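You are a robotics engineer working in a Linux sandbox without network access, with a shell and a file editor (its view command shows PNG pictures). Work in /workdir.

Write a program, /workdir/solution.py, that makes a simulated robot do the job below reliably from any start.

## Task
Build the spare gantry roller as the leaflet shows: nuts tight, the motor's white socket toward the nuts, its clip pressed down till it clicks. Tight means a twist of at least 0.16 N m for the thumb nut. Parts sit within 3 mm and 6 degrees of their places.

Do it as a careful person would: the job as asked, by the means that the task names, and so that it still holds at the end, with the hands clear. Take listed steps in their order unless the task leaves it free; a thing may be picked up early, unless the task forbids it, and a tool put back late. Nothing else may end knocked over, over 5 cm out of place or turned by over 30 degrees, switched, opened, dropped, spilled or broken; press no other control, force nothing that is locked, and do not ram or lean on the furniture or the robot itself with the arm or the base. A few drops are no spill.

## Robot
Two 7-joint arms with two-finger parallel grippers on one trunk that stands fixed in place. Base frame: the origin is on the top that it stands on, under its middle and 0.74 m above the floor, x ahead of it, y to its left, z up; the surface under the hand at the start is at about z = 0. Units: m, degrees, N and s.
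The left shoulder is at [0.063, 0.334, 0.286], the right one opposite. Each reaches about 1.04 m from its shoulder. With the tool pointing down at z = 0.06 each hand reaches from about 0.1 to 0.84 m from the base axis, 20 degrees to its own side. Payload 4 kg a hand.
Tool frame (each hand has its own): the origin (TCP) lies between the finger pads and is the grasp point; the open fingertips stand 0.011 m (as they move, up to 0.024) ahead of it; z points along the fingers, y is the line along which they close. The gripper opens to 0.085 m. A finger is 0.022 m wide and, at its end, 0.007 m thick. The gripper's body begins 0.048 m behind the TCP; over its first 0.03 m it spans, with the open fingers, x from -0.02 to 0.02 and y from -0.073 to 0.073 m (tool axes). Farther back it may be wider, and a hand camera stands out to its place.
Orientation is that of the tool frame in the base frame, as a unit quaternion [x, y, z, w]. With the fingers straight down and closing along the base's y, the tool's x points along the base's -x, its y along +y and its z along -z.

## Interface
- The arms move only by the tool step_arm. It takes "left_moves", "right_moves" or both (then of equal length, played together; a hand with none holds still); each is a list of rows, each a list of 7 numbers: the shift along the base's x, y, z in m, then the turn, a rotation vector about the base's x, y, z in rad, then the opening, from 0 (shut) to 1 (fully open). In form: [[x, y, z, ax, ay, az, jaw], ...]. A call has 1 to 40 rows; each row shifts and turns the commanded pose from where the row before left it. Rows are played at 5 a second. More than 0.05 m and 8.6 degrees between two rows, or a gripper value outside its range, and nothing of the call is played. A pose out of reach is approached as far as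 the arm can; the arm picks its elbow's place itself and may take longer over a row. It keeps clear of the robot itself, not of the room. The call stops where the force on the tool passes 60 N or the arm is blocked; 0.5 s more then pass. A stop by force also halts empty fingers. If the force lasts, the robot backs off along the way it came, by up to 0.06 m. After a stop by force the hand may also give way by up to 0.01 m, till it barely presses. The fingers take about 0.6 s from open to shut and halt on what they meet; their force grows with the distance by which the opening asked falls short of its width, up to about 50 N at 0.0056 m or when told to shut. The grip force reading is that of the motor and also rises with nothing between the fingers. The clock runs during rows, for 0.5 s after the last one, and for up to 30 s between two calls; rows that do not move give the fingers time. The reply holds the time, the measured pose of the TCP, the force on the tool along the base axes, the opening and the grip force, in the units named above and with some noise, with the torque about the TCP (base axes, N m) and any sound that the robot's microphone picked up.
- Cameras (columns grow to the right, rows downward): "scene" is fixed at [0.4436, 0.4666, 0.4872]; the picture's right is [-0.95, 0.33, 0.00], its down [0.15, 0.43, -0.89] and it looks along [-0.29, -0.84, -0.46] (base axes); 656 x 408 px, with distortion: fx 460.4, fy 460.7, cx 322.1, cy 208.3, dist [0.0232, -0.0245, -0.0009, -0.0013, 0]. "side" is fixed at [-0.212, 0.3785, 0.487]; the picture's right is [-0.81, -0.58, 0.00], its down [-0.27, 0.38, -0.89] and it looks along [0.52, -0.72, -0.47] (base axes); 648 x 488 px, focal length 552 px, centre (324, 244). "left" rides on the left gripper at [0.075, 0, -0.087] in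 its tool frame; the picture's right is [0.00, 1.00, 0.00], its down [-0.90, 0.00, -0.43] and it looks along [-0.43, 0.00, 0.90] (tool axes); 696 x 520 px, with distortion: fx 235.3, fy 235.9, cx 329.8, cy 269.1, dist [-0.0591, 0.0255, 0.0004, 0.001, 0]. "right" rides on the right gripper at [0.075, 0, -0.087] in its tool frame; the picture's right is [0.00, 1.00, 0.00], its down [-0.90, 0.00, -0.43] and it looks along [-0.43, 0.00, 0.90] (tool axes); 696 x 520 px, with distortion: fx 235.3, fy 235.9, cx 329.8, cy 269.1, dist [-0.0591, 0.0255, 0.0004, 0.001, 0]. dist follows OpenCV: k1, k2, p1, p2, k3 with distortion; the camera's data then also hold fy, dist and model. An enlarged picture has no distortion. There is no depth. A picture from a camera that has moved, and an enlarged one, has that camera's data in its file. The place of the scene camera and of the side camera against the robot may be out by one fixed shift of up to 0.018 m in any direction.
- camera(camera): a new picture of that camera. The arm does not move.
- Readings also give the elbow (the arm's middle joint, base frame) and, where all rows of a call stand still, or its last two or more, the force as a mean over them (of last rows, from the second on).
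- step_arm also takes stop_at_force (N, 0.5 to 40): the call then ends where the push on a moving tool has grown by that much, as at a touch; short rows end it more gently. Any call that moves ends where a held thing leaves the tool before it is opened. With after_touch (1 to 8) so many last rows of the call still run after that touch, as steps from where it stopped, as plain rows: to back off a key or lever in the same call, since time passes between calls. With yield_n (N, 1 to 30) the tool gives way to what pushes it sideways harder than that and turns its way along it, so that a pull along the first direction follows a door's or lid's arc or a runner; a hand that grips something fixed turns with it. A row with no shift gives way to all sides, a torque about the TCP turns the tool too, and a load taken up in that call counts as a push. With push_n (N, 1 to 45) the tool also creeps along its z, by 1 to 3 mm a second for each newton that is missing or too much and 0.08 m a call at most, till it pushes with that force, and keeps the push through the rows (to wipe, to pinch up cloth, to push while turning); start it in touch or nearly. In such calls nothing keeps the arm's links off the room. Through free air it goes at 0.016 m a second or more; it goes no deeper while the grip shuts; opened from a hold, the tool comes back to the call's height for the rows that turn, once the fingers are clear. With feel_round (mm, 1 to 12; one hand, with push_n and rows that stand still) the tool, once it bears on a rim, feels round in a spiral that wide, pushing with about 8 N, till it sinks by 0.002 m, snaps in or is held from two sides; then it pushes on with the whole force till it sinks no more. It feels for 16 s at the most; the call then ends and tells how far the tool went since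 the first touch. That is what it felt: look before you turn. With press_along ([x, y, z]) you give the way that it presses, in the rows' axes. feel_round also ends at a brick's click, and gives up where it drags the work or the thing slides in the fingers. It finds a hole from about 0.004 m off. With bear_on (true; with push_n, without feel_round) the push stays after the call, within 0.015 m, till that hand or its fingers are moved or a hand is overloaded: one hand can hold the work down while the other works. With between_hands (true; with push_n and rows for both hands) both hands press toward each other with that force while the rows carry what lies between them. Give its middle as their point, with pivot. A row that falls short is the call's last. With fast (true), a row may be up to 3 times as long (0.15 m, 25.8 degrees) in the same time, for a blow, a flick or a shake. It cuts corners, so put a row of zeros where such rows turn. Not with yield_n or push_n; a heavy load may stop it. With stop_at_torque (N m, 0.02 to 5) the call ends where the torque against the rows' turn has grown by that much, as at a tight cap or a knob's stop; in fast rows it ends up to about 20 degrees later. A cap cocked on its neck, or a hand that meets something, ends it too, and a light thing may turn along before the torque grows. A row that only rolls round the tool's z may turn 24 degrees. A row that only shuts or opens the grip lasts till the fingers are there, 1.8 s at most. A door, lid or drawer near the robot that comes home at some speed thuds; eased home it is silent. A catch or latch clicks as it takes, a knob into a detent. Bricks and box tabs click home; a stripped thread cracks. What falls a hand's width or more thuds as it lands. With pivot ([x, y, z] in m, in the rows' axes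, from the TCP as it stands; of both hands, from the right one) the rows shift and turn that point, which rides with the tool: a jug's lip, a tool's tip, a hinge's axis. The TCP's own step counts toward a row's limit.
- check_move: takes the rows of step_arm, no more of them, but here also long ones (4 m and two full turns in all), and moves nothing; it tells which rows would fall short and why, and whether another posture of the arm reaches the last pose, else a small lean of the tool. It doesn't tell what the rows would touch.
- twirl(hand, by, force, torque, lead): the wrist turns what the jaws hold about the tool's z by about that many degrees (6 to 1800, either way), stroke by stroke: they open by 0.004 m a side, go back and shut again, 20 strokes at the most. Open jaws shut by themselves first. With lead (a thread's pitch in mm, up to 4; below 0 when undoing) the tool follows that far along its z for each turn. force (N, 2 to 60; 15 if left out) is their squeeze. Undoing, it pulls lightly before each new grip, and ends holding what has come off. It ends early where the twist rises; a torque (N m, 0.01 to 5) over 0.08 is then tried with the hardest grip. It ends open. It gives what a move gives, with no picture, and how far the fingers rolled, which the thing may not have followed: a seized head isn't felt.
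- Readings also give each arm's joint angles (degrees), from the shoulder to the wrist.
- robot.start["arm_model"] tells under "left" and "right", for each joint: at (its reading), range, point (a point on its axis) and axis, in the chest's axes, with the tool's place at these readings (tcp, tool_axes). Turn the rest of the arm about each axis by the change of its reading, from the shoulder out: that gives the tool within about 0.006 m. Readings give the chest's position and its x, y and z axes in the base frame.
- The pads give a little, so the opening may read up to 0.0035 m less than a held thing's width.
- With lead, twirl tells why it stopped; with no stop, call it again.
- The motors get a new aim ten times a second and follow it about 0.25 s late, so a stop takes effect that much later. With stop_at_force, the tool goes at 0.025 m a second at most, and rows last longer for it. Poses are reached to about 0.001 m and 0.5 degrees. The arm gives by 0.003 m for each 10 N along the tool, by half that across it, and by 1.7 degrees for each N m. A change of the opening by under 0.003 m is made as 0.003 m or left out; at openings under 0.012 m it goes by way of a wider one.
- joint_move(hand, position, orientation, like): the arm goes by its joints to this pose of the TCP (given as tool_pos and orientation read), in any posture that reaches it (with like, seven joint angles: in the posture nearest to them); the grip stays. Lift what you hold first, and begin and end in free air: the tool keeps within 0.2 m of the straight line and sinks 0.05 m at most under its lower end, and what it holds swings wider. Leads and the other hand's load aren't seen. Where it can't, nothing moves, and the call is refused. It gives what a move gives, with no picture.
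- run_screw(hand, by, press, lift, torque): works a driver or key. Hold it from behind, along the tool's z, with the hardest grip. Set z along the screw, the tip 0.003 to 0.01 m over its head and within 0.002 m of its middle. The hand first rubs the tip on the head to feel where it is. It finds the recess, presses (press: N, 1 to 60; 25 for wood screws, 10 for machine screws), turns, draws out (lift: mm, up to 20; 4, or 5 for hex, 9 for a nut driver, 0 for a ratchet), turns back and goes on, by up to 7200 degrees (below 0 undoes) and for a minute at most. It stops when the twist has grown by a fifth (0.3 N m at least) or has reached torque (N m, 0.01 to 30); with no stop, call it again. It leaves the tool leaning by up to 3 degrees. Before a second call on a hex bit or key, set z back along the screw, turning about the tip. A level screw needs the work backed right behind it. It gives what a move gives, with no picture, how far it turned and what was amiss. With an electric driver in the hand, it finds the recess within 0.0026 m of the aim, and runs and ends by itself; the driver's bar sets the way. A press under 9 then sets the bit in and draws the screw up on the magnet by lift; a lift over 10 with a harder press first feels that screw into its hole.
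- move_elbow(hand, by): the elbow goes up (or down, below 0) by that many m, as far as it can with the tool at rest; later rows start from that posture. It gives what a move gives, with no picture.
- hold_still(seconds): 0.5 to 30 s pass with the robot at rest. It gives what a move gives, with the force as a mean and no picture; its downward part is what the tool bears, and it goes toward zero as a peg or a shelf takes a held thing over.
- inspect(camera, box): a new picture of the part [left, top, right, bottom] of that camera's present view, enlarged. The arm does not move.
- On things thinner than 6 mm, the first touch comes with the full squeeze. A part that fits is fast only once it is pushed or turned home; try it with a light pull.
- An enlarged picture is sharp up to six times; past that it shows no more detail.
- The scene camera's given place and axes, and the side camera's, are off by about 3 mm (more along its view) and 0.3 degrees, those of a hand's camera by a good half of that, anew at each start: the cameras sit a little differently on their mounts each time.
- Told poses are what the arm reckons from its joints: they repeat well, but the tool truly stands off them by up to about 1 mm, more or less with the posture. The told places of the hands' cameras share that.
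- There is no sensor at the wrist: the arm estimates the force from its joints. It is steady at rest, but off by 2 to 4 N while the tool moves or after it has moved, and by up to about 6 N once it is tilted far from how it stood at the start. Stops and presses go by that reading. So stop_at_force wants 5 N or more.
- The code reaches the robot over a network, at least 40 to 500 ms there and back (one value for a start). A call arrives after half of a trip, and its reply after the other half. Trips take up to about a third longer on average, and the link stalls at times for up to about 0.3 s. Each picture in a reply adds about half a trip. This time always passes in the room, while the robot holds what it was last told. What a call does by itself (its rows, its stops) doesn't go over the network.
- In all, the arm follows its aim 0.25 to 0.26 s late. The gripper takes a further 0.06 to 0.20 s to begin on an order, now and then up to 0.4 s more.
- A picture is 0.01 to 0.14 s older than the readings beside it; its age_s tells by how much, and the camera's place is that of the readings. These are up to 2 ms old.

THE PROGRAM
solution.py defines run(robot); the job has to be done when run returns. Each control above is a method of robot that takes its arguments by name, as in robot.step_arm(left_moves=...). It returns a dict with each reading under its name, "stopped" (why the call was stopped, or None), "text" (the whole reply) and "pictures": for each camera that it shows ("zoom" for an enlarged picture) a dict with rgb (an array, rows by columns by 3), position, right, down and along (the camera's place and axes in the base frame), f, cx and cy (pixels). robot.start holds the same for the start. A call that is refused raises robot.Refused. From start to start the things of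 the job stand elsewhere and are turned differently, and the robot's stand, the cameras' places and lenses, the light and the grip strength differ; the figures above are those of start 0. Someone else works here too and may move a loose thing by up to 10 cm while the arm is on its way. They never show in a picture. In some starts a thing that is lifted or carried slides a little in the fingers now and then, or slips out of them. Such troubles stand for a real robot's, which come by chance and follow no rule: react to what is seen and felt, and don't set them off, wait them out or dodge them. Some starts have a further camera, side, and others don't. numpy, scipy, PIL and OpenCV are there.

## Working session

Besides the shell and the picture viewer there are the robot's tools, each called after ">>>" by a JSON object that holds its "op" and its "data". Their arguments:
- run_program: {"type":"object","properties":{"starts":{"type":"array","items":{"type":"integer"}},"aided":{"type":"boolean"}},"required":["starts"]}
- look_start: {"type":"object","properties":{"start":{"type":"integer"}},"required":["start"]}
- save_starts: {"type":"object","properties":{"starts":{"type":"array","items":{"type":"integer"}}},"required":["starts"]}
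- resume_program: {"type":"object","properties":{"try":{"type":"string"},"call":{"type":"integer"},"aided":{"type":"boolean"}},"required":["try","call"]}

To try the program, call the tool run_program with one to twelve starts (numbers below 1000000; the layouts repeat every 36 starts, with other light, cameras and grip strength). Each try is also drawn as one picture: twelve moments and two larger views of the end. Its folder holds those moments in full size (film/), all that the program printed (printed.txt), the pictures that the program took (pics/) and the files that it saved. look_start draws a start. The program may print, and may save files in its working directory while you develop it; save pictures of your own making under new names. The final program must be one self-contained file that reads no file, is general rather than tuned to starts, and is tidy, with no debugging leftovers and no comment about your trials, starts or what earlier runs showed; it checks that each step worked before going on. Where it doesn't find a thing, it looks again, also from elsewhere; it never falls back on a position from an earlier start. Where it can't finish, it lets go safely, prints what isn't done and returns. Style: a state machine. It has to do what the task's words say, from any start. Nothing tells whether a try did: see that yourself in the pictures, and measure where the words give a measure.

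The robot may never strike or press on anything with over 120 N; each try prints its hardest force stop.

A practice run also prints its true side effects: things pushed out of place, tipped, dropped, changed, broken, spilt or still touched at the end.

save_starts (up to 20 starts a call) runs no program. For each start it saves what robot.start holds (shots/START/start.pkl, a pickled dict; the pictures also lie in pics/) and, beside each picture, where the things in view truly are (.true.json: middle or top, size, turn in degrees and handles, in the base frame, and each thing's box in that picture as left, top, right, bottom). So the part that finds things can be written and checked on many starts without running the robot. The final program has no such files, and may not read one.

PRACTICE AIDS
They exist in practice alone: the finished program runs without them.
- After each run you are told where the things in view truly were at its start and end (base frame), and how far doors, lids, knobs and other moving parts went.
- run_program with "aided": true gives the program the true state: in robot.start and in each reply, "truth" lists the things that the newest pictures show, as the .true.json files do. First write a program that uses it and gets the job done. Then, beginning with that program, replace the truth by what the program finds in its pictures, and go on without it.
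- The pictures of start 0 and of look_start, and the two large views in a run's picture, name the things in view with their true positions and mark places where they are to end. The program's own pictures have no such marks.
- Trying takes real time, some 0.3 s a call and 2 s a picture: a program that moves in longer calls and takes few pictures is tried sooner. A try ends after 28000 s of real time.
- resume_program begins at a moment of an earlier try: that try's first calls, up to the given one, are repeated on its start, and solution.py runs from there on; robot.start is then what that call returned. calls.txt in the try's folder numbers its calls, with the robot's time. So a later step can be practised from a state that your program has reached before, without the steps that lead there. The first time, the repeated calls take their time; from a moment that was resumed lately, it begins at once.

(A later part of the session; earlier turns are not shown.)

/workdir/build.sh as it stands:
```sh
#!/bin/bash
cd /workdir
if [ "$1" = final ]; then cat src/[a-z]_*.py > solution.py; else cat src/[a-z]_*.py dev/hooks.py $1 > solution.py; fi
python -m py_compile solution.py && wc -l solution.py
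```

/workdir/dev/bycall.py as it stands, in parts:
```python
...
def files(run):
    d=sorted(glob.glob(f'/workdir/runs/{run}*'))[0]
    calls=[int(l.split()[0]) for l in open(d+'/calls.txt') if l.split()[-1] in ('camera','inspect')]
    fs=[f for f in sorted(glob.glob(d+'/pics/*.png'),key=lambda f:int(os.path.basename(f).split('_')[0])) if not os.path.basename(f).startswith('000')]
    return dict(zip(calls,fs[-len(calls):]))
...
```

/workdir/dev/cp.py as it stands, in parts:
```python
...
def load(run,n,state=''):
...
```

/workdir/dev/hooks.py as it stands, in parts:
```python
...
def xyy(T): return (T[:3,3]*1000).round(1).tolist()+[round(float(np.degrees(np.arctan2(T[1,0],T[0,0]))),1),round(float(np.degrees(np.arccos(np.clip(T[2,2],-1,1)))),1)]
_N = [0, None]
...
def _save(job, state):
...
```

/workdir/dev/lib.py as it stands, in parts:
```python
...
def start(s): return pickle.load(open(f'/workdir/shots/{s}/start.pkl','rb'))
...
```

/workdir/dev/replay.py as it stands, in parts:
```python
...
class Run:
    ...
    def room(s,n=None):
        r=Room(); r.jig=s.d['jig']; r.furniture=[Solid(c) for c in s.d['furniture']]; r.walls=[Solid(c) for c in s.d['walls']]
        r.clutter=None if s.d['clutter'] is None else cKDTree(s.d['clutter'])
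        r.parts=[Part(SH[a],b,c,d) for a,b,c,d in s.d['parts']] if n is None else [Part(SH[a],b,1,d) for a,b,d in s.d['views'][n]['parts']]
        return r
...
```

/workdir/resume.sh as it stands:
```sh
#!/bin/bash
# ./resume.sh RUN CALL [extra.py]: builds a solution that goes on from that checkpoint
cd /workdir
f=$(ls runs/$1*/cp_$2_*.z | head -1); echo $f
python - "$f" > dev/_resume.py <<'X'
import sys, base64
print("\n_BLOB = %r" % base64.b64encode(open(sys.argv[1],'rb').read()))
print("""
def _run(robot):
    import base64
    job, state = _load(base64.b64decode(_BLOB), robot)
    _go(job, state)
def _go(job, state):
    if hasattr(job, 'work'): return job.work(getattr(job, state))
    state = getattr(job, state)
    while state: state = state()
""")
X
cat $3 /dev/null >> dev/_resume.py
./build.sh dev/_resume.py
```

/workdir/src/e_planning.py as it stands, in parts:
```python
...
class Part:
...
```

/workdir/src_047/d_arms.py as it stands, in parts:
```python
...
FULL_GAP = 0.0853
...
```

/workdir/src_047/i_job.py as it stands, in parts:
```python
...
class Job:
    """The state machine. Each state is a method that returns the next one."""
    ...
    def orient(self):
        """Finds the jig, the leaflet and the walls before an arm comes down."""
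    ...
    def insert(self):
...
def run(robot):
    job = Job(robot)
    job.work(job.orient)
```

```bash
cd /workdir && cat src/h_lookout.py; ls runs/047_start3430 | head -20; cat runs/047_start3430/printed.txt; wc -l runs/047_start3430/calls.txt
```

```text
# ---------------------------------------------------------------- looking with the hands' cameras

class Lookout:
    """Takes the cameras to where they are needed, and keeps the room's list of parts up to date."""

    def __init__(self, planner):
        self.room, self.planner, self.hands = planner.room, planner, planner.hands
        self.stations = []

    def picture(self, hand, points=None, window=None):
        idle = self.planner.other(hand)
        window = window if points is None else hand.window(points)
        return hand.picture(window, self.room.tall_things() + idle.arm.solids(idle.joints))

    def close_look(self, hand, shape, pose, margin):
        corners = np.vstack([solid.corners for solid in shape.placed(pose)])
        return self.picture(hand, (corners[:, None] + margin * STAR).reshape(-1, 3))

    def take_up(self, hand, gap=FULL_GAP):
        """Makes the hand the working one."""
        self.planner.working = hand
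        if not hand.calibrated:
            self.calibrate(hand)
        if abs(hand.gap - gap) > 0.003:
            hand.set_gap(gap)

    def calibrate(self, hand):
        """Finds how the hand's camera really sits, from looks at the board with only the wrist turned."""
        room, arm, sightings = self.room, hand.arm, []
        corners = carry(room.jig, raised(rectangle(-0.092, 0.096, -0.095, 0.095), 0.012))
        blockers = room.seated_things() + BASE.placed(room.jig)
        bearing = np.arctan2(*(room.jig[:3, 3] - arm.shoulder)[1::-1]) / DEG
        options = []
        for x, lean, yaw in itertools.product((0, -0.02), (0, 8, -8, -16), range(0, 360, 30)):
            above = room.jig @ shift(x) @ turn("z", bearing) @ turn("y", lean) @ shift(z=0.2)
            options.append((abs(lean) + 100 * abs(x), hand, above @ turn("z", yaw) @ POINT_DOWN))
        posture = self.planner.quickest(options)[1].joints
        for roll in np.sign(posture[6] or 1) * np.array([115, 0, -115, -60, 60]):
            joints = np.r_[posture[:6], roll]
            tool = arm.tool_pose(joints)
            if room.gauge()(*arm.balls(joints, WRIST_BALLS))[0] < 0.01:
                continue
            self.planner.travel(hand, Reach(tool, tool, joints, 0))
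            hand.settle()
            view = self.picture(hand, corners)
            guess = search([view], JIG, [room.jig], 0.025, 1.5 * MM, room.seated_things())[0][1]
            found = fit([view], BOARD, guess, leeway(5, 5, 1.5, 2), (4, 2.5, 1.5, 1, 0.6), blockers)
            if found.support > 0.5:
                sightings.append((view.pose, inverse(view.pose) @ found.pose))
            if len(sightings) == 3:
                break
        else:
            raise Trouble(f"the {hand.name} camera does not make out the jig")

        def misfit(values):
            mount, jig = nudged(np.eye(4), values[:6]), nudged(room.jig, values[6:])
            errors = [step_between(jig, told @ mount @ seen) / leeway(0.2, 0.4, 0.12, 0.1) for told, seen in sightings]
            return np.concatenate([*errors, values / np.r_[leeway(2, 3, 0.2, 0.2), leeway(30, 1, 0.4, 5)]])

        values = least_squares(misfit, np.zeros(12), x_scale=MM).x
        hand.camera, hand.calibrated = hand.camera @ nudged(np.eye(4), values[:6]), True
        room.jig = nudged(room.jig, values[6:] * (1, 1, 0, 0, 0, 1))

    def bench_cells(self, spacing):
        cells = carry(self.room.jig, grid(*WORK_AREA, spacing)).reshape(-1, 3)
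        return cells[distance_to(self.room.tall_things() + self.room.walls, cells + (0, 0, 0.005), 0.02) > 0.005]

    def station(self, cells, weights, height):
        """The hand and the reach from which the camera shows most of the weighted cells."""
        options, tall = [], self.room.tall_things()
        for place in carry(self.room.jig, grid((-0.2, -0.42), (0.21, 0.43), 0.1)).reshape(-1, 3):
            for yaw in range(0, 360, 45):
                pose = shift(*place[:2], height) @ turn("z", yaw) @ POINT_DOWN
                view = self.hands[0].viewpoint(pose)
                view.blockers = [solid.moved(pose) for solid in gripper(85)[0][4:7] + gripper(85)[0][-4:]]
                repeats = sum(norm(view.eye - eye) < 0.08 for eye in self.stations[-6:])
                options.append((weights[overlooks(view, cells, tall)].sum() / (1 + repeats), pose))
        most = max(gain for gain, _ in options)
        return self.planner.quickest([(40 * (1 - gain / most) + self.planner.change_cost(hand), hand, pose)
                                      for gain, pose in options for hand in self.hands], tries=30)

    def look_around(self, cells, weights, shapes, height=0.35, fallen=False):
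        """Looks for parts from one more place, lowers the weights of the cells seen, and gives the views."""
        hand, reach = self.station(cells, weights, height)
        self.take_up(hand)
        self.planner.travel(hand, reach)
        whole = self.picture(hand)
        learn_bench(whole, self.room.jig)
        hand.first_view.bench = whole.bench
        self.stations.append(whole.eye)
        half = whole.size / 6
        middles = np.stack(np.meshgrid(*np.linspace(half, whole.size - half, 13).T), -1).reshape(-1, 2)
        covers = (abs(whole.project(cells) - middles[:, None]) < 0.85 * half).all(2) & overlooks(whole, cells)
        least_gain, views = 0.3 * (covers @ weights).max(), [whole]
        plate_on = any(part.seated and part.shape is PLATE for part in self.room.parts)
        while len(views) < 5 and (covers @ weights).max() > least_gain:
            best = (covers @ weights).argmax()
            view = self.picture(hand, window=np.r_[middles[best] - half, middles[best] + half])
            self.room.parts = [part for part in self.room.parts if not (fallen and is_gone(view, part, self.room))]
            for level in [0, 0.014, PLATE_TOP * MM][:1 + fallen * (1 + plate_on)]:
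                for part in recognise(view, shapes, self.room, fallen, level):
                    self.room.parts = merged(self.room.parts, part)
            weights[covers[best]] *= 0.1
            self.room.clutter = thinned(self.room.clutter, view)
            view.tones.clear()
            views.append(view)
        return views

    def locate(self, hand, part):
        """A loose part's fit from close by; it may lie higher than was thought, or lean."""
        view = self.close_look(hand, part.shape, part.pose, 0.012)
        blockers = self.room.small_things(part)
        found = best_of(pin_down(view, part.shape, pose, 0.008, blockers) for pose in lookalikes(part.shape, part.pose))
        if found.support < 0.65 or lowest_point(part.shape, part.pose) > 0.004:
            other = loose_fit(view, part.shape, found.pose, blockers, (-13, -5, 0, 5, 12), 18)
            if other.score > found.score + 0.05 and lowest_point(part.shape, other.pose) > -2 * MM:
                found = other
        if part.shape in ROUND:
            found.pose = despun(found.pose, part.pose)
        return found

    def in_fingers(self, hand, shape, in_hand):
        """The held part's fit in the tool's frame; it may have slid or turned between the pads."""
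        view = self.close_look(hand, shape, hand.pose @ in_hand, 0.008)
        view.pose, view.blockers = hand.camera, hand.solids(np.eye(4))
        play = np.array([4 * MM, 0.2 * MM, 4 * MM, 0.6 * DEG, 8 * DEG, (6 if shape is NUT else 0.4) * DEG])
        spins = [turn("z", yaw) for yaw in (headings(NUT, np.eye(4), 9) if shape is NUT else [0])]
        slides = [shift(x * MM, 0, z * MM) @ shift(z=0.015) @ turn("y", lean) @ shift(z=-0.015)
                  for x, z, lean in itertools.product((-3.5, 0, 3.5), (-2, 1, 6), (-8, 0, 8))]

        def merit(found):
            change = step_between(in_hand, found.pose)
            return found.score - norm(np.r_[change[:3] / MM, change[4] / DEG]) / 70

        rough = [fit([view], shape, slide @ in_hand @ spin, play, (2.5, 1.5, 1))
                 for slide, spin in zip(slides, itertools.cycle(spins))]
        starts = [in_hand] + [found.pose for found in sorted(rough, key=merit)[-3:]]
        fine = [fit([view], shape, start @ spin, play, (1.2, 0.8, 0.6, 0.4)) for start in starts for spin in spins]
        found = max(fine, key=merit)
        if shape in ROUND:
            found.pose = despun(found.pose, in_hand)
        return found

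    def jig_from(self, hand, held):
        """The jig's pose as the hand's camera has it from here, by the base or by the plate on it."""
        plate = next((part for part in self.room.parts if part.seated and part.shape is PLATE), None)
        shape, offset = (BASE, np.eye(4)) if plate is None else (PLATE, shift(z=PLATE_TOP * MM))
        others = [solid for part in self.room.parts if part.seated and part is not plate for solid in part.solids()]
        guess = self.room.jig @ offset
        view = self.close_look(hand, shape, guess, 0.004)
        found = fit([view], shape, guess, leeway(2, 1.5, 0.6, 0.6), (2.5, 1.5, 1, 0.6, 0.4), others + held)
        return found.pose @ inverse(offset) if found.support > 0.4 else self.room.jig

    def shows_seated(self, hand, part, seat):
        view, blockers = self.close_look(hand, part.shape, seat, 0.01), self.room.small_things(part)
        starts = [(seat, 0.003)] + [(shift(*offset * MM) @ seat, 0.001) for offset in circle(2, count=6)]
        fits = (pin_down(view, part.shape, start, reach, blockers) for start, reach in starts)
        bounds = leeway(4, 4, 3, 360 if part.shape in ROUND else 6)
        return any(found.score > 0.5 and (abs(step_between(seat, found.pose)) < bounds).all() for found in fits)

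    def on_bolt(self, hand, nut, seat):
        """How far over its seat the nut shows on the bolt, or None."""
        view, blockers = self.close_look(hand, NUT, seat, 0.015), self.room.small_things(nut)
        found = best_of(pin_down(view, NUT, shift(z=rise * MM) @ seat, 0.002, blockers) for rise in range(0, 10, 2))
        return (found.pose - seat)[2, 3] if found.score > 0.5 and norm((found.pose - seat)[:2, 3]) < 0.004 else None

    def caught(self, hand, part, seat):
        """The pose of a part that has caught on its way down to the seat and leans there, or None."""
        view, blockers = self.close_look(hand, part.shape, seat, 0.025), self.room.small_things(part)
        rises = np.arange(0.002, BOLT_TIP * MM + 0.006 - lowest_point(part.shape, seat), 0.008)
        leans = np.vstack([circle(8, count=5), circle(20, count=8)]) * DEG
        rough = best_of(fit([view], part.shape, nudged(seat, np.r_[0, 0, rise, lean, 0]), leeway(8, 5, 10, 8),
                            (6, 4, 2.5, 1.5), blockers) for rise in rises for lean in leans)
        found = loose_fit(view, part.shape, rough.pose, blockers, (0,), 4)
        return found.pose if found.score > 0.55 else None

    def on_seat(self, hand, part, seat):
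        """Whether a picture shows the part sitting on the seat: from here, or else from other sides."""
        for _ in range(2):
            if self.shows_seated(hand, part, seat):
                return True
            poses = [shift(*seat[:2, 3], 0.17) @ turn("z", yaw) @ POINT_DOWN for yaw in range(0, 360, 30)]
            options = [(0, hand, pose) for pose in poses if pose[:3, 0] @ hand.pose[:3, 0] < 0.3]
            self.planner.travel(*self.planner.quickest(options))
            hand.settle()
        return self.shows_seated(hand, part, seat)
calls.txt
film
film.png
pics
printed.txt
solution.py
bring: the right arm was stopped: stopped (right hand): the held thing left the tool; the commanded pose is now the measured one
pick: the fingers did not get the wheel
A nut stands fast at a twist of 0.56 N m.
A nut stands fast at a twist of 0.37 N m.
A nut stands fast at a twist of 0.27 N m.
bring: the right arm was stopped: stopped (right hand): the held thing left the tool; the commanded pose is now the measured one
approach: the clip is not where it was
insert: the clip does not go down
insert: the clip does not go down
insert: the clip does not go down
insert: the clip does not go down
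insert: the clip does not go down
insert: the clip does not go down
insert: the clip does not go down
approach: the clip is not where it was
Not done: clip
542 runs/047_start3430/calls.txt
```

```bash
cd /workdir && sed -n 150,290p src/d_arms.py; ls shots | grep -c .; ls shots/3430 2>&1; sed -n 395,440p runs/047_start3430/calls.txt | cut -c1-140; cat dev/lib.py
```

```text
class Link:
    """The line to the robot, with its latest readings."""

    def __init__(self, robot):
        self.robot, self.readings = robot, dict(robot.start)
        self.clicked = False    # whether a catch has been heard to take

    def call(self, control, **arguments):
        try:
            reply = getattr(self.robot, control)(**arguments)
        except self.robot.Refused as refusal:
            raise Refusal(f"{control} was refused: {refusal}") from refusal
        self.readings.update(reply)
        self.clicked |= bool(re.search("heard:.*(snap|click)", reply["text"]))
        return reply


class Hand:
    """One arm with its gripper and its camera."""

    def __init__(self, name, link):
        self.name, self.link = name, link
        start = link.robot.start
        self.arm = Arm(start["arm_model"][name], np.array(start["chest position"]))
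        self.jaw = min(1.0, self.gap / FULL_GAP)
        self.first_view = View(start["pictures"][name], blockers=self.solids())
        self.offset = step_between(self.first_view.pose, self.pose @ CAMERA)    # of the camera's told places
        self.camera, self.calibrated = CAMERA, False
        self.order = self.pose    # the pose last commanded, from which further rows count

    def reading(self, name):
        return np.array(self.link.readings[f"{self.name}_{name}"], float)

    @property
    def pose(self):
        return frame(Rotation.from_quat(self.reading("orientation")).as_matrix(), self.reading("tool_pos"))

    @property
    def joints(self):
        return self.reading("joint angles")

    @property
    def gap(self):
        return float(self.reading("finger_gap"))

    def solids(self, pose=None, gap=None):
        parts = gripper(round((self.gap if gap is None else gap) / MM))[0]
        return [solid.moved(self.pose if pose is None else pose) for solid in parts]

    def rows(self, start, goal, pace):
        step = step_between(start, goal)
        count = int(np.ceil(max(norm(step[:3]) / pace, norm(step[3:]) / (8.1 * DEG), 1)))
        return [[*map(float, step / count), self.jaw]] * count

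    def play(self, rows, **options):
        """Plays rows; returns the first reply that tells of a stop, or else the last."""
        for first in range(0, len(rows), 40):
            batch = rows[first:first + 40]
            reply = self.link.call("step_arm", **{self.name + "_moves": batch}, **options)
            path = list(itertools.accumulate(np.repeat(np.array(batch)[:, :6] / 10, 10, 0), nudged, initial=self.order))
            if reply["stopped"]:
                nearest = min(path, key=lambda pose: norm(step_between(pose, self.pose) * (1, 1, 1, 0.1, 0.1, 0.1)))
                self.order = nearest if "row's line" in reply["stopped"] else self.pose
                break
            self.order = self.pose if "push_n" in options else path[-1]
        return reply

    def still(self, count):
        return [[0.0] * 6 + [self.jaw]] * count

    def jaws(self, gap):
        """The row that brings the fingers to a gap, which later rows then keep."""
        self.jaw = float(np.clip(gap / FULL_GAP, 0, 1))
        return self.still(1)

    def roll(self, degrees, pace=16):
        """Rows that roll the tool about its z."""
        count = max(int(np.ceil(abs(degrees) / pace)), 1)
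        return [[0.0] * 3 + [*map(float, self.order[:3, 2] * degrees * DEG / count), self.jaw]] * count

    def through(self, legs):
        poses = [self.order] + [pose for pose, _ in legs]
        return [row for start, (goal, pace) in zip(poses, legs) for row in self.rows(start, goal, pace)]

    def check(self, reply):
        if reply["stopped"]:
            raise Trouble(f"the {self.name} arm was stopped: {reply['stopped']}")

    def move(self, *legs):
        """Moves straight through (pose, metres per row) legs."""
        self.check(self.play(self.through(legs)))

    def feel(self, *legs, force=6):
        """Moves likewise, but slowly and only up to a touch; tells whether there was one."""
        reply = self.play(self.through(legs) + self.still(1), stop_at_force=force)
        if "as much as was asked" in (reply["stopped"] or ""):
            return True
        self.check(reply)
        if norm(step_between(self.order, self.pose)[:3]) > 5 * MM:
            raise Trouble(f"the {self.name} arm fell short")
        return False

    def set_gap(self, gap):
        self.play(self.jaws(gap) + self.still(1))

    def swing(self, pose, joints):
        reply = self.link.call("joint_move", hand=self.name, position=pose[:3, 3].tolist(), like=joints.tolist(),
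                               orientation=Rotation.from_matrix(pose[:3, :3]).as_quat().tolist())
        self.order = self.pose if reply["stopped"] else pose
        self.check(reply)

    def settle(self):
        self.link.call("hold_still", seconds=0.5)

    def viewpoint(self, pose):
        """The camera as it would stand at a pose of the tool, for planning a picture."""
        view = copy.copy(self.first_view)
        view.pose = pose @ self.camera
        return view

    def window(self, points):
        """The box, shaped like the picture and at least a sixth of it, that holds the points."""
        view = self.viewpoint(self.pose)
        pixels = view.project(points)
        half = view.size * np.clip((np.ptp(pixels, axis=0) / view.size).max(), 1 / 6, 1) / 2
        middle = np.clip((pixels.min(0) + pixels.max(0)) / 2, half, view.size - half)
        return np.r_[middle - half, middle + half]

    def picture(self, window=None, blockers=()):
        if window is None:
            picture = self.link.call("camera", camera=self.name)["pictures"][self.name]
        else:
            corners = [int(round(value)) for value in window]
            picture = self.link.call("inspect", camera=self.name, box=corners)["pictures"]["zoom"]
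        view = View(picture, self.first_view.bench, [*self.solids(), *blockers])
        view.pose = nudged(view.pose, self.offset) @ inverse(CAMERA) @ self.camera
        return view
42
ls: cannot access 'shots/3430': No such file or directory
395 836.8 s step_arm
396 838.0 s step_arm
397 840.1 s step_arm
398 842.6 s step_arm
399 843.4 s step_arm
400 844.7 s step_arm
401 845.9 s step_arm
402 847.6 s step_arm
403 849.0 s step_arm
404 849.8 s step_arm
405 850.6 s step_arm
406 851.3 s step_arm
407 852.1 s step_arm
408 852.9 s step_arm
409 853.7 s step_arm
410 854.5 s step_arm
411 855.7 s step_arm
412 857.1 s step_arm
413 857.1 s inspect
414 858.6 s step_arm
415 863.5 s joint_move
416 863.6 s inspect
417 867.7 s step_arm
418 869.1 s step_arm
419 871.1 s step_arm
420 883.4 s joint_move
421 883.5 s inspect
422 883.9 s inspect
423 888.5 s step_arm
424 889.9 s step_arm
425 891.7 s step_arm
426 891.8 s inspect
427 904.1 s joint_move
428 904.2 s inspect
429 908.3 s step_arm
430 910.4 s step_arm
431 912.3 s step_arm
432 920.2 s joint_move
433 920.3 s inspect
434 925.2 s step_arm
435 926.8 s step_arm
436 929.0 s step_arm
437 933.0 s joint_move
438 933.0 s inspect
439 937.1 s step_arm
440 939.0 s step_arm
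"""loads src/*.py into one namespace for offline work"""
import glob, pickle, sys, time
sys.path.insert(0,'/workdir/dev')
for _f in sorted(glob.glob('/workdir/'+__import__('os').environ.get('SRC','src')+'/[a-z]_*.py')):
    exec(compile(open(_f).read(),_f,'exec'))
from sheet import sheet
from truth import things
np.set_printoptions(precision=4, suppress=True, linewidth=200)
def start(s): return pickle.load(open(f'/workdir/shots/{s}/start.pkl','rb'))
def xyy(T): return (T[:3,3]*1000).round(1).tolist()+[round(float(np.degrees(np.arctan2(T[1,0],T[0,0]))),1),round(float(np.degrees(np.arccos(np.clip(T[2,2],-1,1)))),1)]
def over(view,items,scale=1,crop=None,gamma=0.75):
    im=cv2.resize((255*(view.rgb/255)**gamma).astype(np.uint8),None,fx=scale,fy=scale,interpolation=cv2.INTER_CUBIC)
    allp=[]
    for it in items:
        shape,pose=it[:2]; P,T,w=shape.edges(pose,view.eye,view.blockers+list(it[2] if len(it)>2 else []))
        uv=view.project(carry(pose,P))*scale; allp.append(uv)
        for (u,v),k in zip(uv,w):
            if 0<=u<im.shape[1] and 0<=v<im.shape[0]: im[int(v),int(u)]=(0,255,0) if k>.9 else (255,0,255); im[int(v),max(int(u)-1,0)]=im[int(v),int(u)]
    if crop is not None:
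        uv=np.vstack(allp); a=np.maximum(uv.min(0)-crop,0).astype(int); b=(uv.max(0)+crop).astype(int); im=im[a[1]:b[1],a[0]:b[0]].copy()
    return im
def wire(view,solids,im=None,col=(0,255,0),scale=1):
    if im is None: im=cv2.resize((255*(view.rgb/255)**0.75).astype(np.uint8),None,fx=scale,fy=scale)
    for s in solids:
        C=s.corners; on=abs(C@s.planes[:,:3].T+s.planes[:,3])<2e-5
        for i in range(len(C)):
            for j in range(i):
                if (on[i]&on[j]).sum()>=2:
                    P=C[i]+np.linspace(0,1,30)[:,None]*(C[j]-C[i]); P=P[(P-view.eye)@view.pose[:3,2]>0.02]
                    if len(P)>1: cv2.polylines(im,[np.clip(view.project(P)*scale,-5e3,5e3).astype(np.int32)],False,col,1)
    return im
```

>>> {"op": "save_starts", "data": {"starts": [3430]}}

```text
shots/3430: start.pkl, pics/000_scene.true.json, pics/000_right.true.json, pics/000_left.true.json, pics/000_side.true.json
```

```bash
cd /workdir && sed -n 440,475p runs/047_start3430/calls.txt | cut -c1-140 | paste -sd'|'; ls runs/047_start3430/pics | grep png | tail -50 | paste -sd' '; cat dev/bycall.py; sed -n 1,60p src/f_bench.py; grep -n "class Room" -A45 src/e_planning.py
```

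```text
440 939.0 s step_arm|441 941.0 s step_arm|442 946.7 s joint_move|443 948.1 s step_arm|444 949.8 s step_arm|445 951.8 s joint_move|446 951.9 s camera|447 952.1 s inspect|448 954.3 s step_arm|449 958.4 s joint_move|450 958.5 s inspect|451 960.6 s step_arm|452 962.7 s joint_move|453 962.8 s camera|454 962.9 s inspect|455 966.4 s joint_move|456 966.5 s camera|457 966.6 s inspect|458 967.6 s inspect|459 970.9 s joint_move|460 971.0 s camera|461 971.2 s inspect|462 972.4 s inspect|463 973.0 s inspect|464 976.7 s joint_move|465 976.8 s camera|466 976.9 s inspect|467 977.9 s inspect|468 979.2 s inspect|469 983.6 s joint_move|470 983.7 s camera|471 983.9 s inspect|472 984.6 s inspect|473 985.2 s inspect|474 986.8 s step_arm|475 998.6 s joint_move
381_zoom.png 386_zoom.png 387_zoom.png 463_zoom.png 466_zoom.png 472_zoom.png 473_zoom.png 477_zoom.png 479_zoom.png 484_zoom.png 490_zoom.png 498_right.png 499_zoom.png 502_zoom.png 505_right.png 506_zoom.png 508_right.png 509_zoom.png 510_zoom.png 512_right.png 513_zoom.png 514_zoom.png 515_zoom.png 517_right.png 518_zoom.png 519_zoom.png 520_zoom.png 523_right.png 524_zoom.png 525_zoom.png 526_zoom.png 529_zoom.png 535_zoom.png 536_zoom.png 542_zoom.png 543_zoom.png 548_zoom.png 549_zoom.png 554_zoom.png 555_zoom.png 562_zoom.png 567_zoom.png 574_zoom.png 575_zoom.png 580_zoom.png 581_zoom.png 586_zoom.png 587_zoom.png 594_zoom.png 599_zoom.png
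"""pictures of a final-build try by call number"""
import sys,glob,os,cv2,json,numpy as np
def files(run):
    d=sorted(glob.glob(f'/workdir/runs/{run}*'))[0]
    calls=[int(l.split()[0]) for l in open(d+'/calls.txt') if l.split()[-1] in ('camera','inspect')]
    fs=[f for f in sorted(glob.glob(d+'/pics/*.png'),key=lambda f:int(os.path.basename(f).split('_')[0])) if not os.path.basename(f).startswith('000')]
    return dict(zip(calls,fs[-len(calls):]))
if __name__=='__main__':
    F=files(sys.argv[1]); ims=[]
    for n in map(int,sys.argv[2:]):
        im=cv2.resize(cv2.imread(F[n]),(400,300)); j=json.load(open(F[n][:-4]+'.json'))
        cv2.putText(im,'%d %s'%(n,(np.array(j['position'])*1e3).round().astype(int)),(4,18),0,.55,(0,255,255),2); ims.append(im)
    while len(ims)%4: ims.append(0*ims[0])
    cv2.imwrite('/workdir/view/a.png',np.vstack([np.hstack(ims[i:i+4]) for i in range(0,len(ims),4)]))
def view_of(run,n,lib):
    f=files(run)[n]; j=json.load(open(f[:-4]+'.json')); j['rgb']=cv2.imread(f)[:,:,::-1].copy(); v=lib.View(j)
    edge=np.vstack([v.rgb[:12].reshape(-1,3),v.rgb[-12:].reshape(-1,3)]); return v


# ---------------------------------------------------------------- finding things on the bench

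STOCK = {PLATE: 1, MOTOR: 1, CLIP: 1, WHEEL: 3, NUT: 3, IDLER: 2, SPACER: 6}
ROUND = (WHEEL, NUT, IDLER, SPACER)
WORK_AREA = np.array([(-0.34, -0.6), (0.38, 0.54)])     # in the jig's frame
ON_SIDE = turn("y", -90)
ON_HEAD = turn("x", 180)
ON_LEG = turn("x", 90)
RESTS = {
    PLATE: [shift(z=8.2 * MM)],
    MOTOR: [shift(z=28 * MM), shift(z=21 * MM) @ ON_SIDE @ turn("z", 180)],
    CLIP: [shift(z=9.9 * MM) @ ON_SIDE],
    WHEEL: [shift(z=7 * MM)],
    NUT: [shift(z=9 * MM)],
    IDLER: [shift(z=6 * MM)],
    SPACER: [shift(z=5 * MM)],
}
FALLEN = {
    PLATE: [],
    MOTOR: [shift(z=21 * MM) @ ON_SIDE @ turn("z", roll) for roll in (90, -90)]
    + [shift(z=20.8 * MM) @ turn("y", -81.3), shift(z=48 * MM) @ ON_HEAD],
    CLIP: [np.eye(4), shift(z=24.65 * MM) @ ON_LEG, shift(z=CLIP_TOP * MM) @ ON_HEAD],
    WHEEL: [shift(z=17 * MM) @ ON_SIDE],
    NUT: [shift(z=13.6 * MM) @ ON_SIDE, shift(z=12.4 * MM) @ turn("y", -57), shift(z=9 * MM) @ ON_HEAD],
    IDLER: [shift(z=8.4 * MM) @ ON_SIDE],
    SPACER: [shift(z=7.5 * MM) @ ON_SIDE],
}
PROPPED = {PLATE: [shift(z=33 * MM) @ turn("y", 27) @ turn("z", way) for way in range(0, 360, 60)]}


def grid(low, high, spacing):
    xs, ys = (np.arange(a, b, spacing) for a, b in zip(low, high))
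    return np.stack(np.broadcast_arrays(xs[:, None], ys[None, :], 0.0), -1)


def sees(view, points, blockers=()):
    result = view.inside(view.project(points)) & ((points - view.eye) @ view.pose[:3, 2] > 0)
    result[result] = ~hidden(points[result], view.eye, [*view.blockers, *blockers])
    return result


def overlooks(view, points, blockers=()):
    """Which points the view sees steeply enough for parts to be recognised there."""
    return (norm((points - view.eye)[:, :2]) < 0.8 * view.eye[2]) & sees(view, points, blockers)


def bench_shows(view, points, blockers=()):
    """For each point: whether the view sees it, and whether bare bench shows behind it."""
    seen = sees(view, points, blockers)
    return seen, seen & (view.colours_at(view.project(points), 1)[..., TABLE] > 0.5)


def learn_bench(view, jig):
    """Takes the bench's tint from the stretch on either side of the jig."""
    cells = carry(jig, grid((-0.25, -0.5), (0.15, 0.5), 0.01)).reshape(-1, 3)
    cells = cells[sees(view, cells, JIG.placed(jig)[:1])]
    if len(cells) > 200:
        view.bench = np.median(tints(sample(view.tone(1)[0], view.project(cells)) ** 2), axis=0)
27:class Room:
28-    """What the arms must keep clear of."""
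29-
30-    def __init__(self):
31-        self.jig = None
32-        self.furniture, self.walls, self.parts = [], [], []
33-        self.ghosts = []    # sightings that came to nothing
34-        self.tried = []     # poses of the tool that have not led on with the present part
35-        self.unsure = []    # solids over ground that may not be bare, where nothing is to be put down
36-        self.clutter = None
37-
38-    def tall_things(self):
39-        return MAST + ARM_BASES + self.furniture
40-
41-    def seated_things(self):
42-        return [solid for part in self.parts if part.seated for solid in part.solids()]
43-
44-    def small_things(self, without=None):
45-        solids = [] if self.jig is None else JIG.placed(self.jig)
46-        return solids + [solid for part in self.parts if part is not without for solid in part.solids()]
47-
48-    def on_jig(self, pose):
49-        return norm((pose - self.jig)[:2, 3]) < 0.09
50-
51-    def trim_clutter(self, part):
52-        """The map errs on the safe side; where a part is seen to lie, the ground is no higher than its foot."""
53-        if self.clutter is not None:
54-            points, foot = self.clutter.data, min(solid.corners[:, 2].min() for solid in part.solids())
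55-            points = points[(norm((points - part.pose[:3, 3])[:, :2]) > 0.035) | (points[:, 2] < foot - 0.003)]
56-            self.clutter = cKDTree(points) if len(points) else None
57-
58-    def gauge(self, without=None, extra=(), cap=0.04):
59-        """A function that gives the least clearance in each row of a set of balls."""
60-        tall, small = self.tall_things() + self.walls + list(extra), self.small_things(without)
61-        wobbly = [solid for part in self.parts if part.shape is MOTOR and not part.seated and part is not without
62-                  for solid in part.solids()[:3]]   # it stands on its pulley, and gets a wider berth
63-
64-        def clearance(centres, radii):
65-            points, sizes = centres.reshape(-1, 3), np.broadcast_to(radii, centres.shape[:-1]).ravel()
66-            free = distance_to(tall, points, cap + radii.max()) - sizes - np.where(sizes > 0, 0.003, 0.001)
67-            low = np.flatnonzero(points[:, 2] - sizes < 0.125 + cap)
68-            if len(low):
69-                reach = cap + sizes[low].max()
70-                near = distance_to(small, points[low], reach)
71-                if self.clutter is not None:
72-                    near = np.minimum(near, self.clutter.query(points[low], distance_upper_bound=reach)[0] - 0.002)
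```

```bash
cd /workdir; cat /tmp/sweep21.txt; grep -c " ok " /tmp/mcA.txt /tmp/mcB.txt; python dev/bycall.py 047_start3430 386 387 413 416 421 422 426 428
```

```text
/tmp/mcA.txt:1
/tmp/mcB.txt:0Traceback (most recent call last):
  File "/workdir/dev/bycall.py", line 11, in <module>
    im=cv2.resize(cv2.imread(F[n]),(400,300)); j=json.load(open(F[n][:-4]+'.json'))
                             ~^^^
KeyError: 386
```

View /workdir/view/a.png

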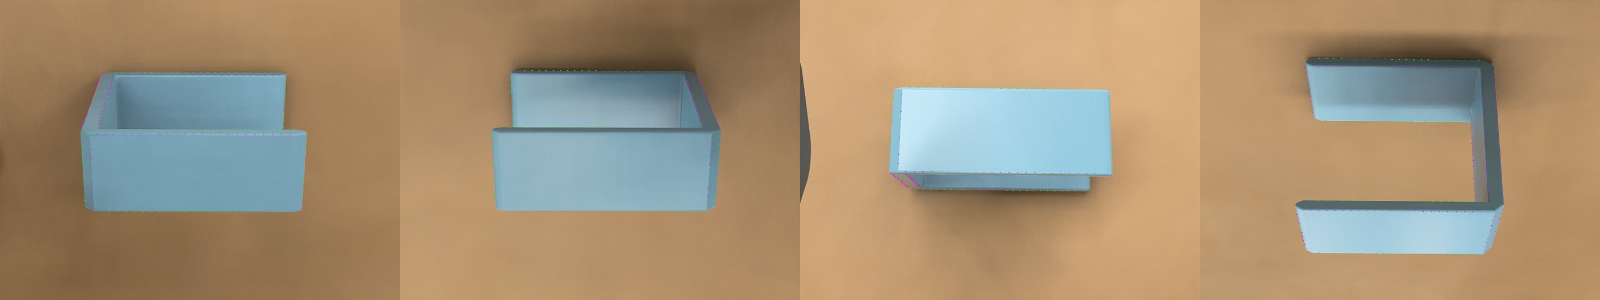

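```bash
cd /workdir && python - <<'X'
import sys; sys.path.insert(0,'dev'); import bycall
F=bycall.files('047_start3430'); print([k for k in F if k>400])
X
python dev/bycall.py 047_start3430 413 416 421 422 426 428 433 438 446 447 450 454
```

```text
[413, 416, 421, 422, 426, 428, 433, 438, 446, 447, 450, 453, 454, 456, 457, 458, 460, 461, 462, 463, 465, 466, 467, 468, 470, 471, 472, 473, 476, 482, 483, 488, 489, 494, 495, 500, 501, 507, 512, 518, 519, 524, 525, 530, 531, 537, 542]
```

View /workdir/view/a.png

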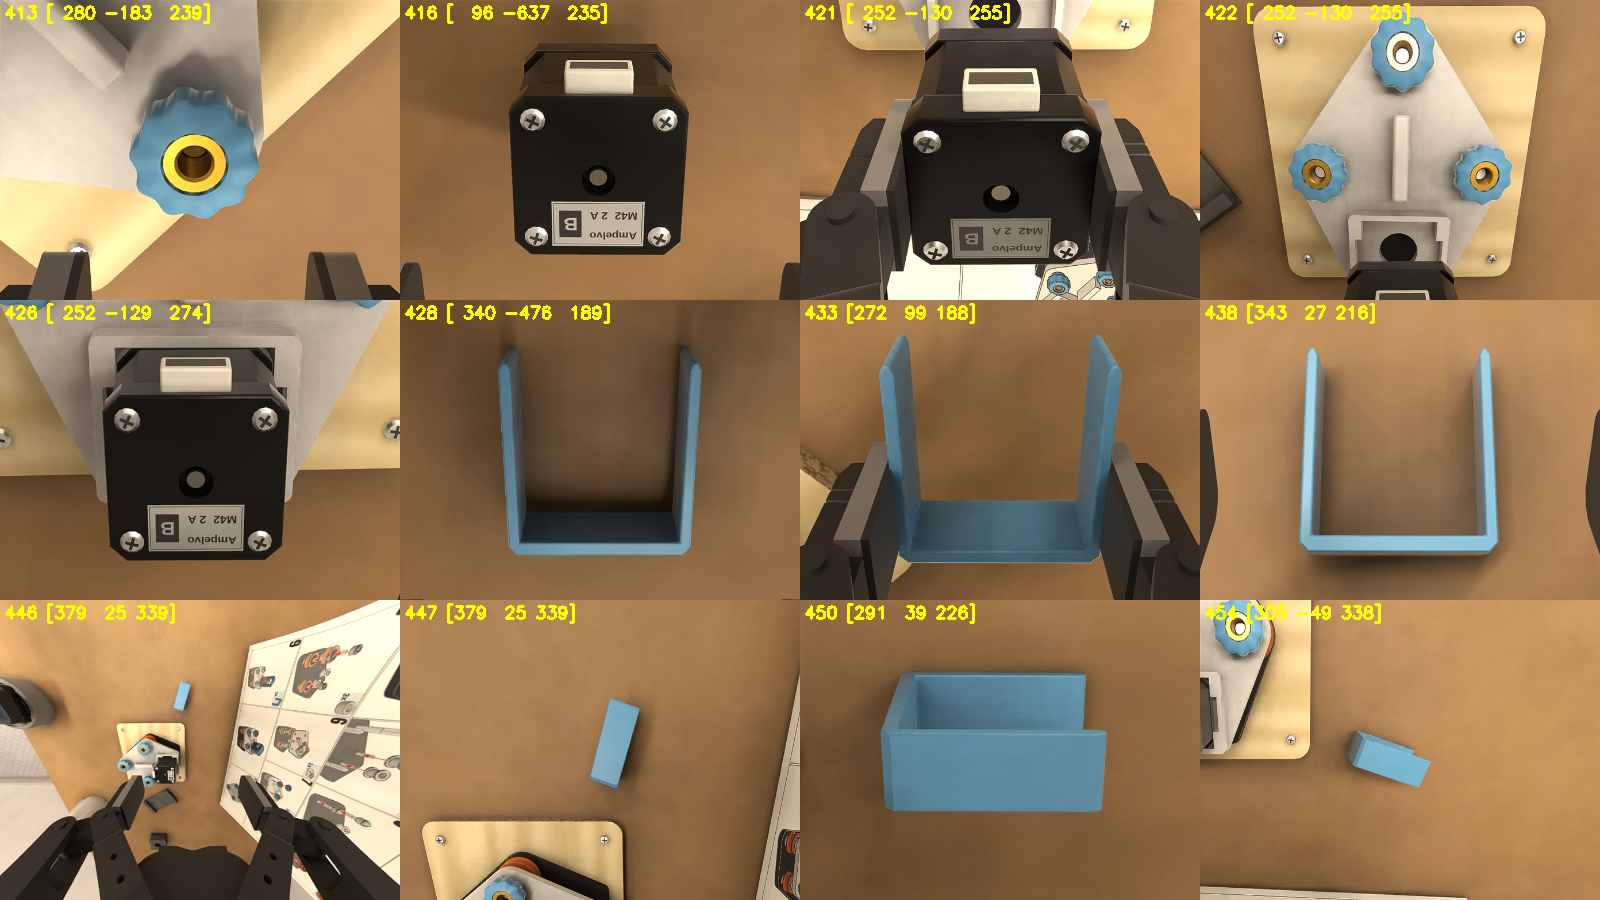

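```bash
cd /workdir && cat > dev/mkcp.py <<'X'
"""makes a checkpoint with all but the clip seated, from a saved start"""
import sys, os, pickle, types
sys.path.insert(0,'/workdir/dev')
import subprocess
subprocess.run(['./build.sh'],cwd='/workdir')
os.makedirs('/workdir/runs/fake_%s'%sys.argv[1],exist_ok=True); os.chdir('/workdir/runs/fake_%s'%sys.argv[1])
sys.path.insert(0,'/workdir'); import solution as S, numpy as np
robot=types.SimpleNamespace(start=pickle.load(open(f'/workdir/shots/{sys.argv[1]}/start.pkl','rb')),Refused=KeyError)
job=S.Job(robot); print(job.orient().__name__, S.xyy(job.room.jig))
while len(job.todo)>1:
    shape,seat=job.todo.pop(0); p=S.Part(shape,job.room.jig@seat); p.seated=True; job.room.parts.append(p)
job.surveyed=True; job.last_seen=np.array([.33,.0,0])
S._N[0]=int(sys.argv[2]); S._save(job,'seek')
X
grep -n "class Part" -B1 -A14 src/*.py | head -30; python dev/mkcp.py 3430 444 && ./resume.sh fake_3430 444
```

```text
src/e_planning.py-16-@dataclass(eq=False)
src/e_planning.py:17:class Part:
src/e_planning.py-18-    shape: Shape
src/e_planning.py-19-    pose: np.ndarray
src/e_planning.py-20-    score: float = 1.0
src/e_planning.py-21-    seated: bool = False
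src/e_planning.py-22-
src/e_planning.py-23-    def solids(self):
src/e_planning.py-24-        return self.shape.placed(self.pose)
src/e_planning.py-25-
src/e_planning.py-26-
src/e_planning.py-27-class Room:
src/e_planning.py-28-    """What the arms must keep clear of."""
src/e_planning.py-29-
src/e_planning.py-30-    def __init__(self):
src/e_planning.py-31-        self.jig = None
2651 solution.py
survey [288.7, -136.1, 0.0, 0.0, 0.0]
runs/fake_3430/cp_444_seek.z
2663 solution.py
```

```bash
cd /workdir && cat > dev/fake.py <<'X'
_go0 = _go
def _go(job, state):
    for h in job.hands: h.order, h.jaw = h.pose, min(1.0, h.gap / FULL_GAP)
    _go0(job, state)
X
./resume.sh fake_3430 444 dev/fake.py
```

```text
runs/fake_3430/cp_444_seek.z
2667 solution.py
```

>>> {"op": "resume_program", "data": {"try": "047_start3430", "call": 444}}

```text
start 3430: the program ran to its end; ended at 1281 s after 125 calls; force stops 0; side effects: none; picture: runs/049_start3430/film.png
truly, at the start (base frame, m): spacer middle [0.406, -0.196, 0.005], turned 15.0 degrees; spacer middle [0.31, -0.019, 0.005], turned 13.0 degrees; grooved wheel middle [0.295, 0.193, 0.007], turned 77.0 degrees; spacer middle [0.18, -0.17, 0.005], turned 93.0 degrees; spacer middle [0.075, 0.006, 0.005], turned -96.0 degrees; grooved wheel middle [0.339, 0.034, 0.007], turned -86.0 degrees; spacer middle [0.414, -0.108, 0.005], turned -69.0 degrees; spacer middle [0.218, 0.252, 0.005], turned 108.0 degrees; grooved wheel middle [0.238, 0.013, 0.007], turned -179.0 degrees; belt idler middle [0.175, 0.021, 0.006], turned 113.0 degrees; belt idler middle [0.265, 0.063, 0.006], turned 149.0 degrees; motor plate middle [0.204, -0.334, 0.019], turned -10.0 degrees; stepper motor middle [0.163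, -0.607, 0.038], turned -66.0 degrees; thumb nut middle [0.421, -0.272, 0.009], turned -49.0 degrees; thumb nut middle [0.435, -0.428, 0.009], turned 34.0 degrees; thumb nut middle [0.429, -0.574, 0.009], turned -91.0 degrees
truly, at the end (base frame, m): spacer middle [0.229, -0.129, 0.045], turned -129.0 degrees; spacer middle [0.28, -0.171, 0.021], turned -1.0 degrees; grooved wheel middle [0.23, -0.129, 0.033], turned 11.0 degrees; spacer middle [0.282, -0.088, 0.045], turned 152.0 degrees; grooved wheel middle [0.28, -0.172, 0.033], turned -73.0 degrees; spacer middle [0.282, -0.088, 0.021], turned -10.0 degrees; spacer middle [0.229, -0.129, 0.021], turned 137.0 degrees; grooved wheel middle [0.282, -0.088, 0.033], turned 149.0 degrees; belt idler middle [0.307, -0.144, 0.037], turned 66.0 degrees; belt idler middle [0.307, -0.116, 0.037], turned 148.0 degrees; motor plate middle [0.284, -0.13, 0.061], turned -91.0 degrees; stepper motor middle [0.326, -0.131, 0.067], turned -91.0 degrees; thumb nut middle [0.282, -0.088, 0.067], turned -140.0 degrees; thumb nut middle [0.28, -0.172, 0.067], turned 81.0 degrees; thumb nut middle [0.23, -0.129, 0.067], turned -143.0 degrees; motor clip middle [0.155, 0.051, 0.025], turned 180.0 degrees
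pick: the fingers met something
pick: the fingers met something
Not done: clip
```

```bash
cd /workdir; grep -vE "^#" runs/049_start3430/log.txt | cut -c1-210 | head -130
```

```text
== seek
mount [-1.5  0.6  1.1 -0.  -0.   0. ] jig [280.1, -130.3, 0.0, -0.0, 0.0]
parts clip 370,38,25/89 0.78
== choose
plan clip [370.9, 38.3, 25.4, -18.2, 89.9] right pitch 0 cost 158.0 pick 0.1 place 0.1 [ 48.  31.  -0.  99.   0.  50. 113.] [ 53.  38.  -0.  84.   0.  57. -98.] ASIDE [360.1, 69.7, 24.6, 135.0, 90.0]
== approach
locate clip [370.6, 38.4, 25.6, -18.0, 90.0] [-0.3  0.1  0.3  0.1  0.2  0.2] sup0.88 col1.00 seen1.00
== pick
== bring
== aim
held clip [-0.6  0.1  0.1 -0.2  0.2 -0. ] sup0.93 col0.94 seen0.89
== insert
inserted [ 0.4  0.3  0.3 -0.2 -0.   0.1] entry 5.0
== release
== choose
plan clip [360.1, 69.7, 24.6, 135.0, 90.0] right pitch -45 cost 166.6 pick 0.1 place 0.1 [  74.   60.   -0.   63.   38.   85. -133.] [ 37.  44.   2. 103. -56.  59. -39.] ASIDE [240.1, 69.7, 9.9, -125.3, 90.0]
== approach
locate clip [397.3, 107.8, 26.8, 135.0, 90.5] [  37.2   38.1    2.2 -127.   126.9   -0. ] sup0.88 col1.00 seen0.50
== choose
plan clip [397.3, 107.8, 26.8, 135.0, 90.5] right pitch 0 cost 157.2 pick 0.1 place 0.1 [53. 38. -0. 85.  0. 57. 82.] [ 49.  35.  -0.  92.   0.  54. 131.] ASIDE [380.1, 69.7, 24.6, 0.0, 90.0]
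== approach
locate clip [360.3, 69.9, 25.9, 135.0, 90.0] [ -37.   -38.    -0.9  126.9 -126.9   -0. ] sup0.88 col1.00 seen1.00
== choose
plan clip [360.3, 69.9, 25.9, 135.0, 90.0] right pitch 45 cost 167.4 pick 0.1 place 0.1 [74. 60. -0. 63. 38. 85. 47.] [ 37.  44.   2. 103. -56.  59. 141.] ASIDE [240.1, 69.7, 9.9, -125.3, 90.0]
== approach
locate clip [360.0, 70.2, 25.2, 134.8, 90.1] [-0.3  0.4 -0.7 -0.   0.1 -0.1] sup0.84 col1.00 seen1.00
== pick
TROUBLE in pick : the fingers met something
== recover
== choose
plan clip [360.0, 70.2, 25.2, 134.8, 90.1] right pitch -45 cost 172.1 pick 0.1 place 0.1 [  74.   60.   -0.   63.   38.   85. -133.] [ 67.  37.   4. 124. 153.  26.   9.] ASIDE [340.1, 189.7, 9.9, 147.8, 90.0]
== approach
locate clip [398.4, 106.5, 26.9, 135.1, 90.3] [  38.4   36.3    1.7 -126.9  127.1    0.1] sup0.89 col1.00 seen0.49
== choose
plan clip [398.4, 106.5, 26.9, 135.1, 90.3] right pitch 0 cost 165.4 pick 0.1 place 1.0 [52. 38. -0. 84.  0. 57. 83.] [  70.   40.   37.   89.  -27.   60. -161.] ASIDE [380.1, 69.7, 24.6, 45.0, 90.0]
== approach
locate clip [361.3, 68.6, 25.7, 135.0, 90.1] [ -37.1  -38.    -1.2  127.2 -127.    -0.1] sup0.90 col1.00 seen1.00
== choose
plan clip [361.3, 68.6, 25.7, 135.0, 90.1] right pitch 0 cost 169.8 pick 15.1 place 0.1 [ 52.  38.  -0.  84.  -0.  57. -97.] [  51.   37.   -0.   87.    0.   56. -141.] ASIDE [360.1, 69.7, 24.6, 90.0, 90.0]
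== approach
locate clip [361.3, 68.8, 25.4, 134.9, 90.1] [ 0.   0.2 -0.3 -0.   0.1 -0.1] sup0.83 col0.99 seen1.00
== pick
== bring
== aim
held clip [ 0.2  0.2 -0.1 -0.4  0.2 -0.2] sup0.92 col0.95 seen0.89
== insert
inserted [ 0.  -0.1  0.3 -0.1  0.1  0. ] entry 5.0
== release
== choose
plan clip [360.1, 69.7, 24.6, 90.0, 90.0] right pitch 0 cost 166.2 pick 15.1 place 1.5 [  51.   37.   -0.   87.    0.   56. -141.] [ 101.   39.   60.  106.  -39.   59. -160.] ASIDE [240.1, 69.7, 24.6, 45.0, 90.
== approach
locate clip [359.9, 69.9, 25.3, 89.7, 90.0] [-0.3  0.2  0.6  0.9  0.  -0.3] sup0.85 col0.99 seen1.00
== pick
== bring
== aim
held clip [ 1.   0.1  0.1 -0.3  1.4 -0.2] sup0.89 col1.00 seen0.90
== insert
inserted [-0.3  0.   0.3 -0.2  0.  -0.2] entry 5.0
== release
== choose
plan clip [240.1, 69.7, 24.6, 45.0, 90.0] right pitch 0 cost 170.3 pick 16.5 place 0.1 [ 101.   39.   60.  106.  -39.   59. -160.] [ 67.  45.  -0.  70.   0.  64. -22.] ASIDE [300.1, 189.7, 24.6, -135.0, 90.0]
== approach
locate clip [239.4, 69.6, 25.5, 44.8, 90.0] [-0.8 -0.1  0.9 -0.1  0.1 -0.2] sup0.91 col1.00 seen1.00
== pick
== bring
== aim
held clip [-0.   0.2  0.4 -0.2  0.3 -0.1] sup0.90 col0.98 seen0.90
== insert
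inserted [-0.1 -0.   0.3  0.1  0.1  0. ] entry 5.0
== release
== choose
plan clip [300.1, 189.7, 24.6, -135.0, 90.0] right pitch 0 cost 164.0 pick 15.1 place 0.1 [ 67.  45.  -0.  70.   0.  64. -22.] [66. 44. -0. 74.  0. 63. 24.] ASIDE [320.1, 189.7, 24.6, -90.0, 90.0]
== approach
locate clip [299.8, 189.8, 24.8, -135.0, 90.1] [-0.3  0.1  0.2 -0.6  0.5 -0. ] sup0.83 col1.00 seen1.00
== pick
== bring
== aim
held clip [ 0.1  0.1 -0.2 -0.2  0.8 -0.2] sup0.90 col1.00 seen0.90
== insert
inserted [-0.4 -0.1  0.3 -0.1 -0.2  0.1] entry 5.0
== release
== choose
plan clip [320.1, 189.7, 24.6, -90.0, 90.0] right pitch 0 cost 164.4 pick 15.1 place 0.1 [66. 44. -0. 74.  0. 63. 24.] [ 74.  22.  -0. 114.   0.  43.  61.] ASIDE [180.1, 49.7, 24.6, -45.0, 90.0]
== approach
locate clip [319.6, 189.9, 25.5, -90.2, 90.0] [-0.6  0.2  0.9 -0.   0.  -0.2] sup0.87 col1.00 seen1.00
== pick
== bring
== aim
held clip [-0.6  0.   0.3  0.   0.2 -0.1] sup0.90 col1.00 seen0.89
== insert
inserted [ 0.1  0.4  0.7 -0.   0.2  0.1] entry 5.0
== release
== choose
plan clip [180.1, 49.7, 24.6, -45.0, 90.0] right pitch 0 cost 163.7 pick 15.1 place 0.1 [ 74.  22.  -0. 114.   0.  43.  61.] [ 62.  30.  -0. 100.   0.  50.  28.] ASIDE [300.1, 69.7, 24.6, -90.0, 90.0]
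== approach
locate clip [179.8, 50.2, 25.4, -44.9, 90.0] [-0.3  0.5  0.8  0.1  0.1  0.1] sup0.87 col1.00 seen1.00
== pick
== bring
== aim
held clip [ 0.2  0.1 -0.1 -0.3  0.3 -0.2] sup0.87 col1.00 seen0.89
== insert
inserted [ 0.3  0.5  0.8 -0.1 -0.   0.2] entry 5.0
== release
== choose
plan clip [300.1, 69.7, 24.6, -90.0, 90.0] right pitch 45 cost 168.1 pick 2.5 place 2.5 [ 78.  65.  13.  50.   4. 108.  22.] [ 78.  65.  13.  50.   4. 108.  22.] ASIDE [300.1, 69.7, 24.6, 90.0, 90.0]
== approach
locate clip [300.2, 71.1, 25.2, -89.9, 90.0] [ 0.1  1.4  0.5  0.1 -0.   0.1] sup0.84 col1.00 seen1.00
== pick
TROUBLE in pick : the fingers met something
== recover
== choose
plan clip [300.2, 71.1, 25.2, -89.9, 90.0] right pitch 0 cost 169.0 pick 15.1 place 0.1 [ 62.  31.  -0. 100.  -0.  50.  28.] [ 57.  29.  -0. 102.   0.  49. 123.] ASIDE [300.1, 69.7, 24.6, 0.0, 90.0]
== approach
locate clip [300.2, 69.3, 25.9, -89.7, 90.0] [-0.  -1.8  0.8 -0.1  0.   0.2] sup0.87 col1.00 seen1.00
== pick
== bring
== aim
held clip [-0.7  0.1  0.8 -0.1  0.3 -0. ] sup0.89 col1.00 seen0.90
== insert
inserted [ 0.4  0.2  0.5  0.1 -0.1 -0.1] entry 5.0
== release
== choose
plan clip [300.1, 69.7, 24.6, 0.0, 90.0] right pitch 0 cost 169.7 pick 15.1 place 3.1 [ 57.  29.  -0. 102.   0.  49. 123.] [ 76.  24.  -0. 112.   0.  44.  14.] ASIDE [180.1, 49.7, 24.6, -90.0, 90.0]
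== approach
locate clip [300.0, 70.0, 25.4, -0.1, 90.0] [-0.1  0.3  0.8 -0.   0.1 -0.1] sup0.89 col1.00 seen1.00
== pick
== bring
== aim
held clip [-0.5  0.   0.1 -0.2  0.2 -0.1] sup0.91 col1.00 seen0.89
== insert
```

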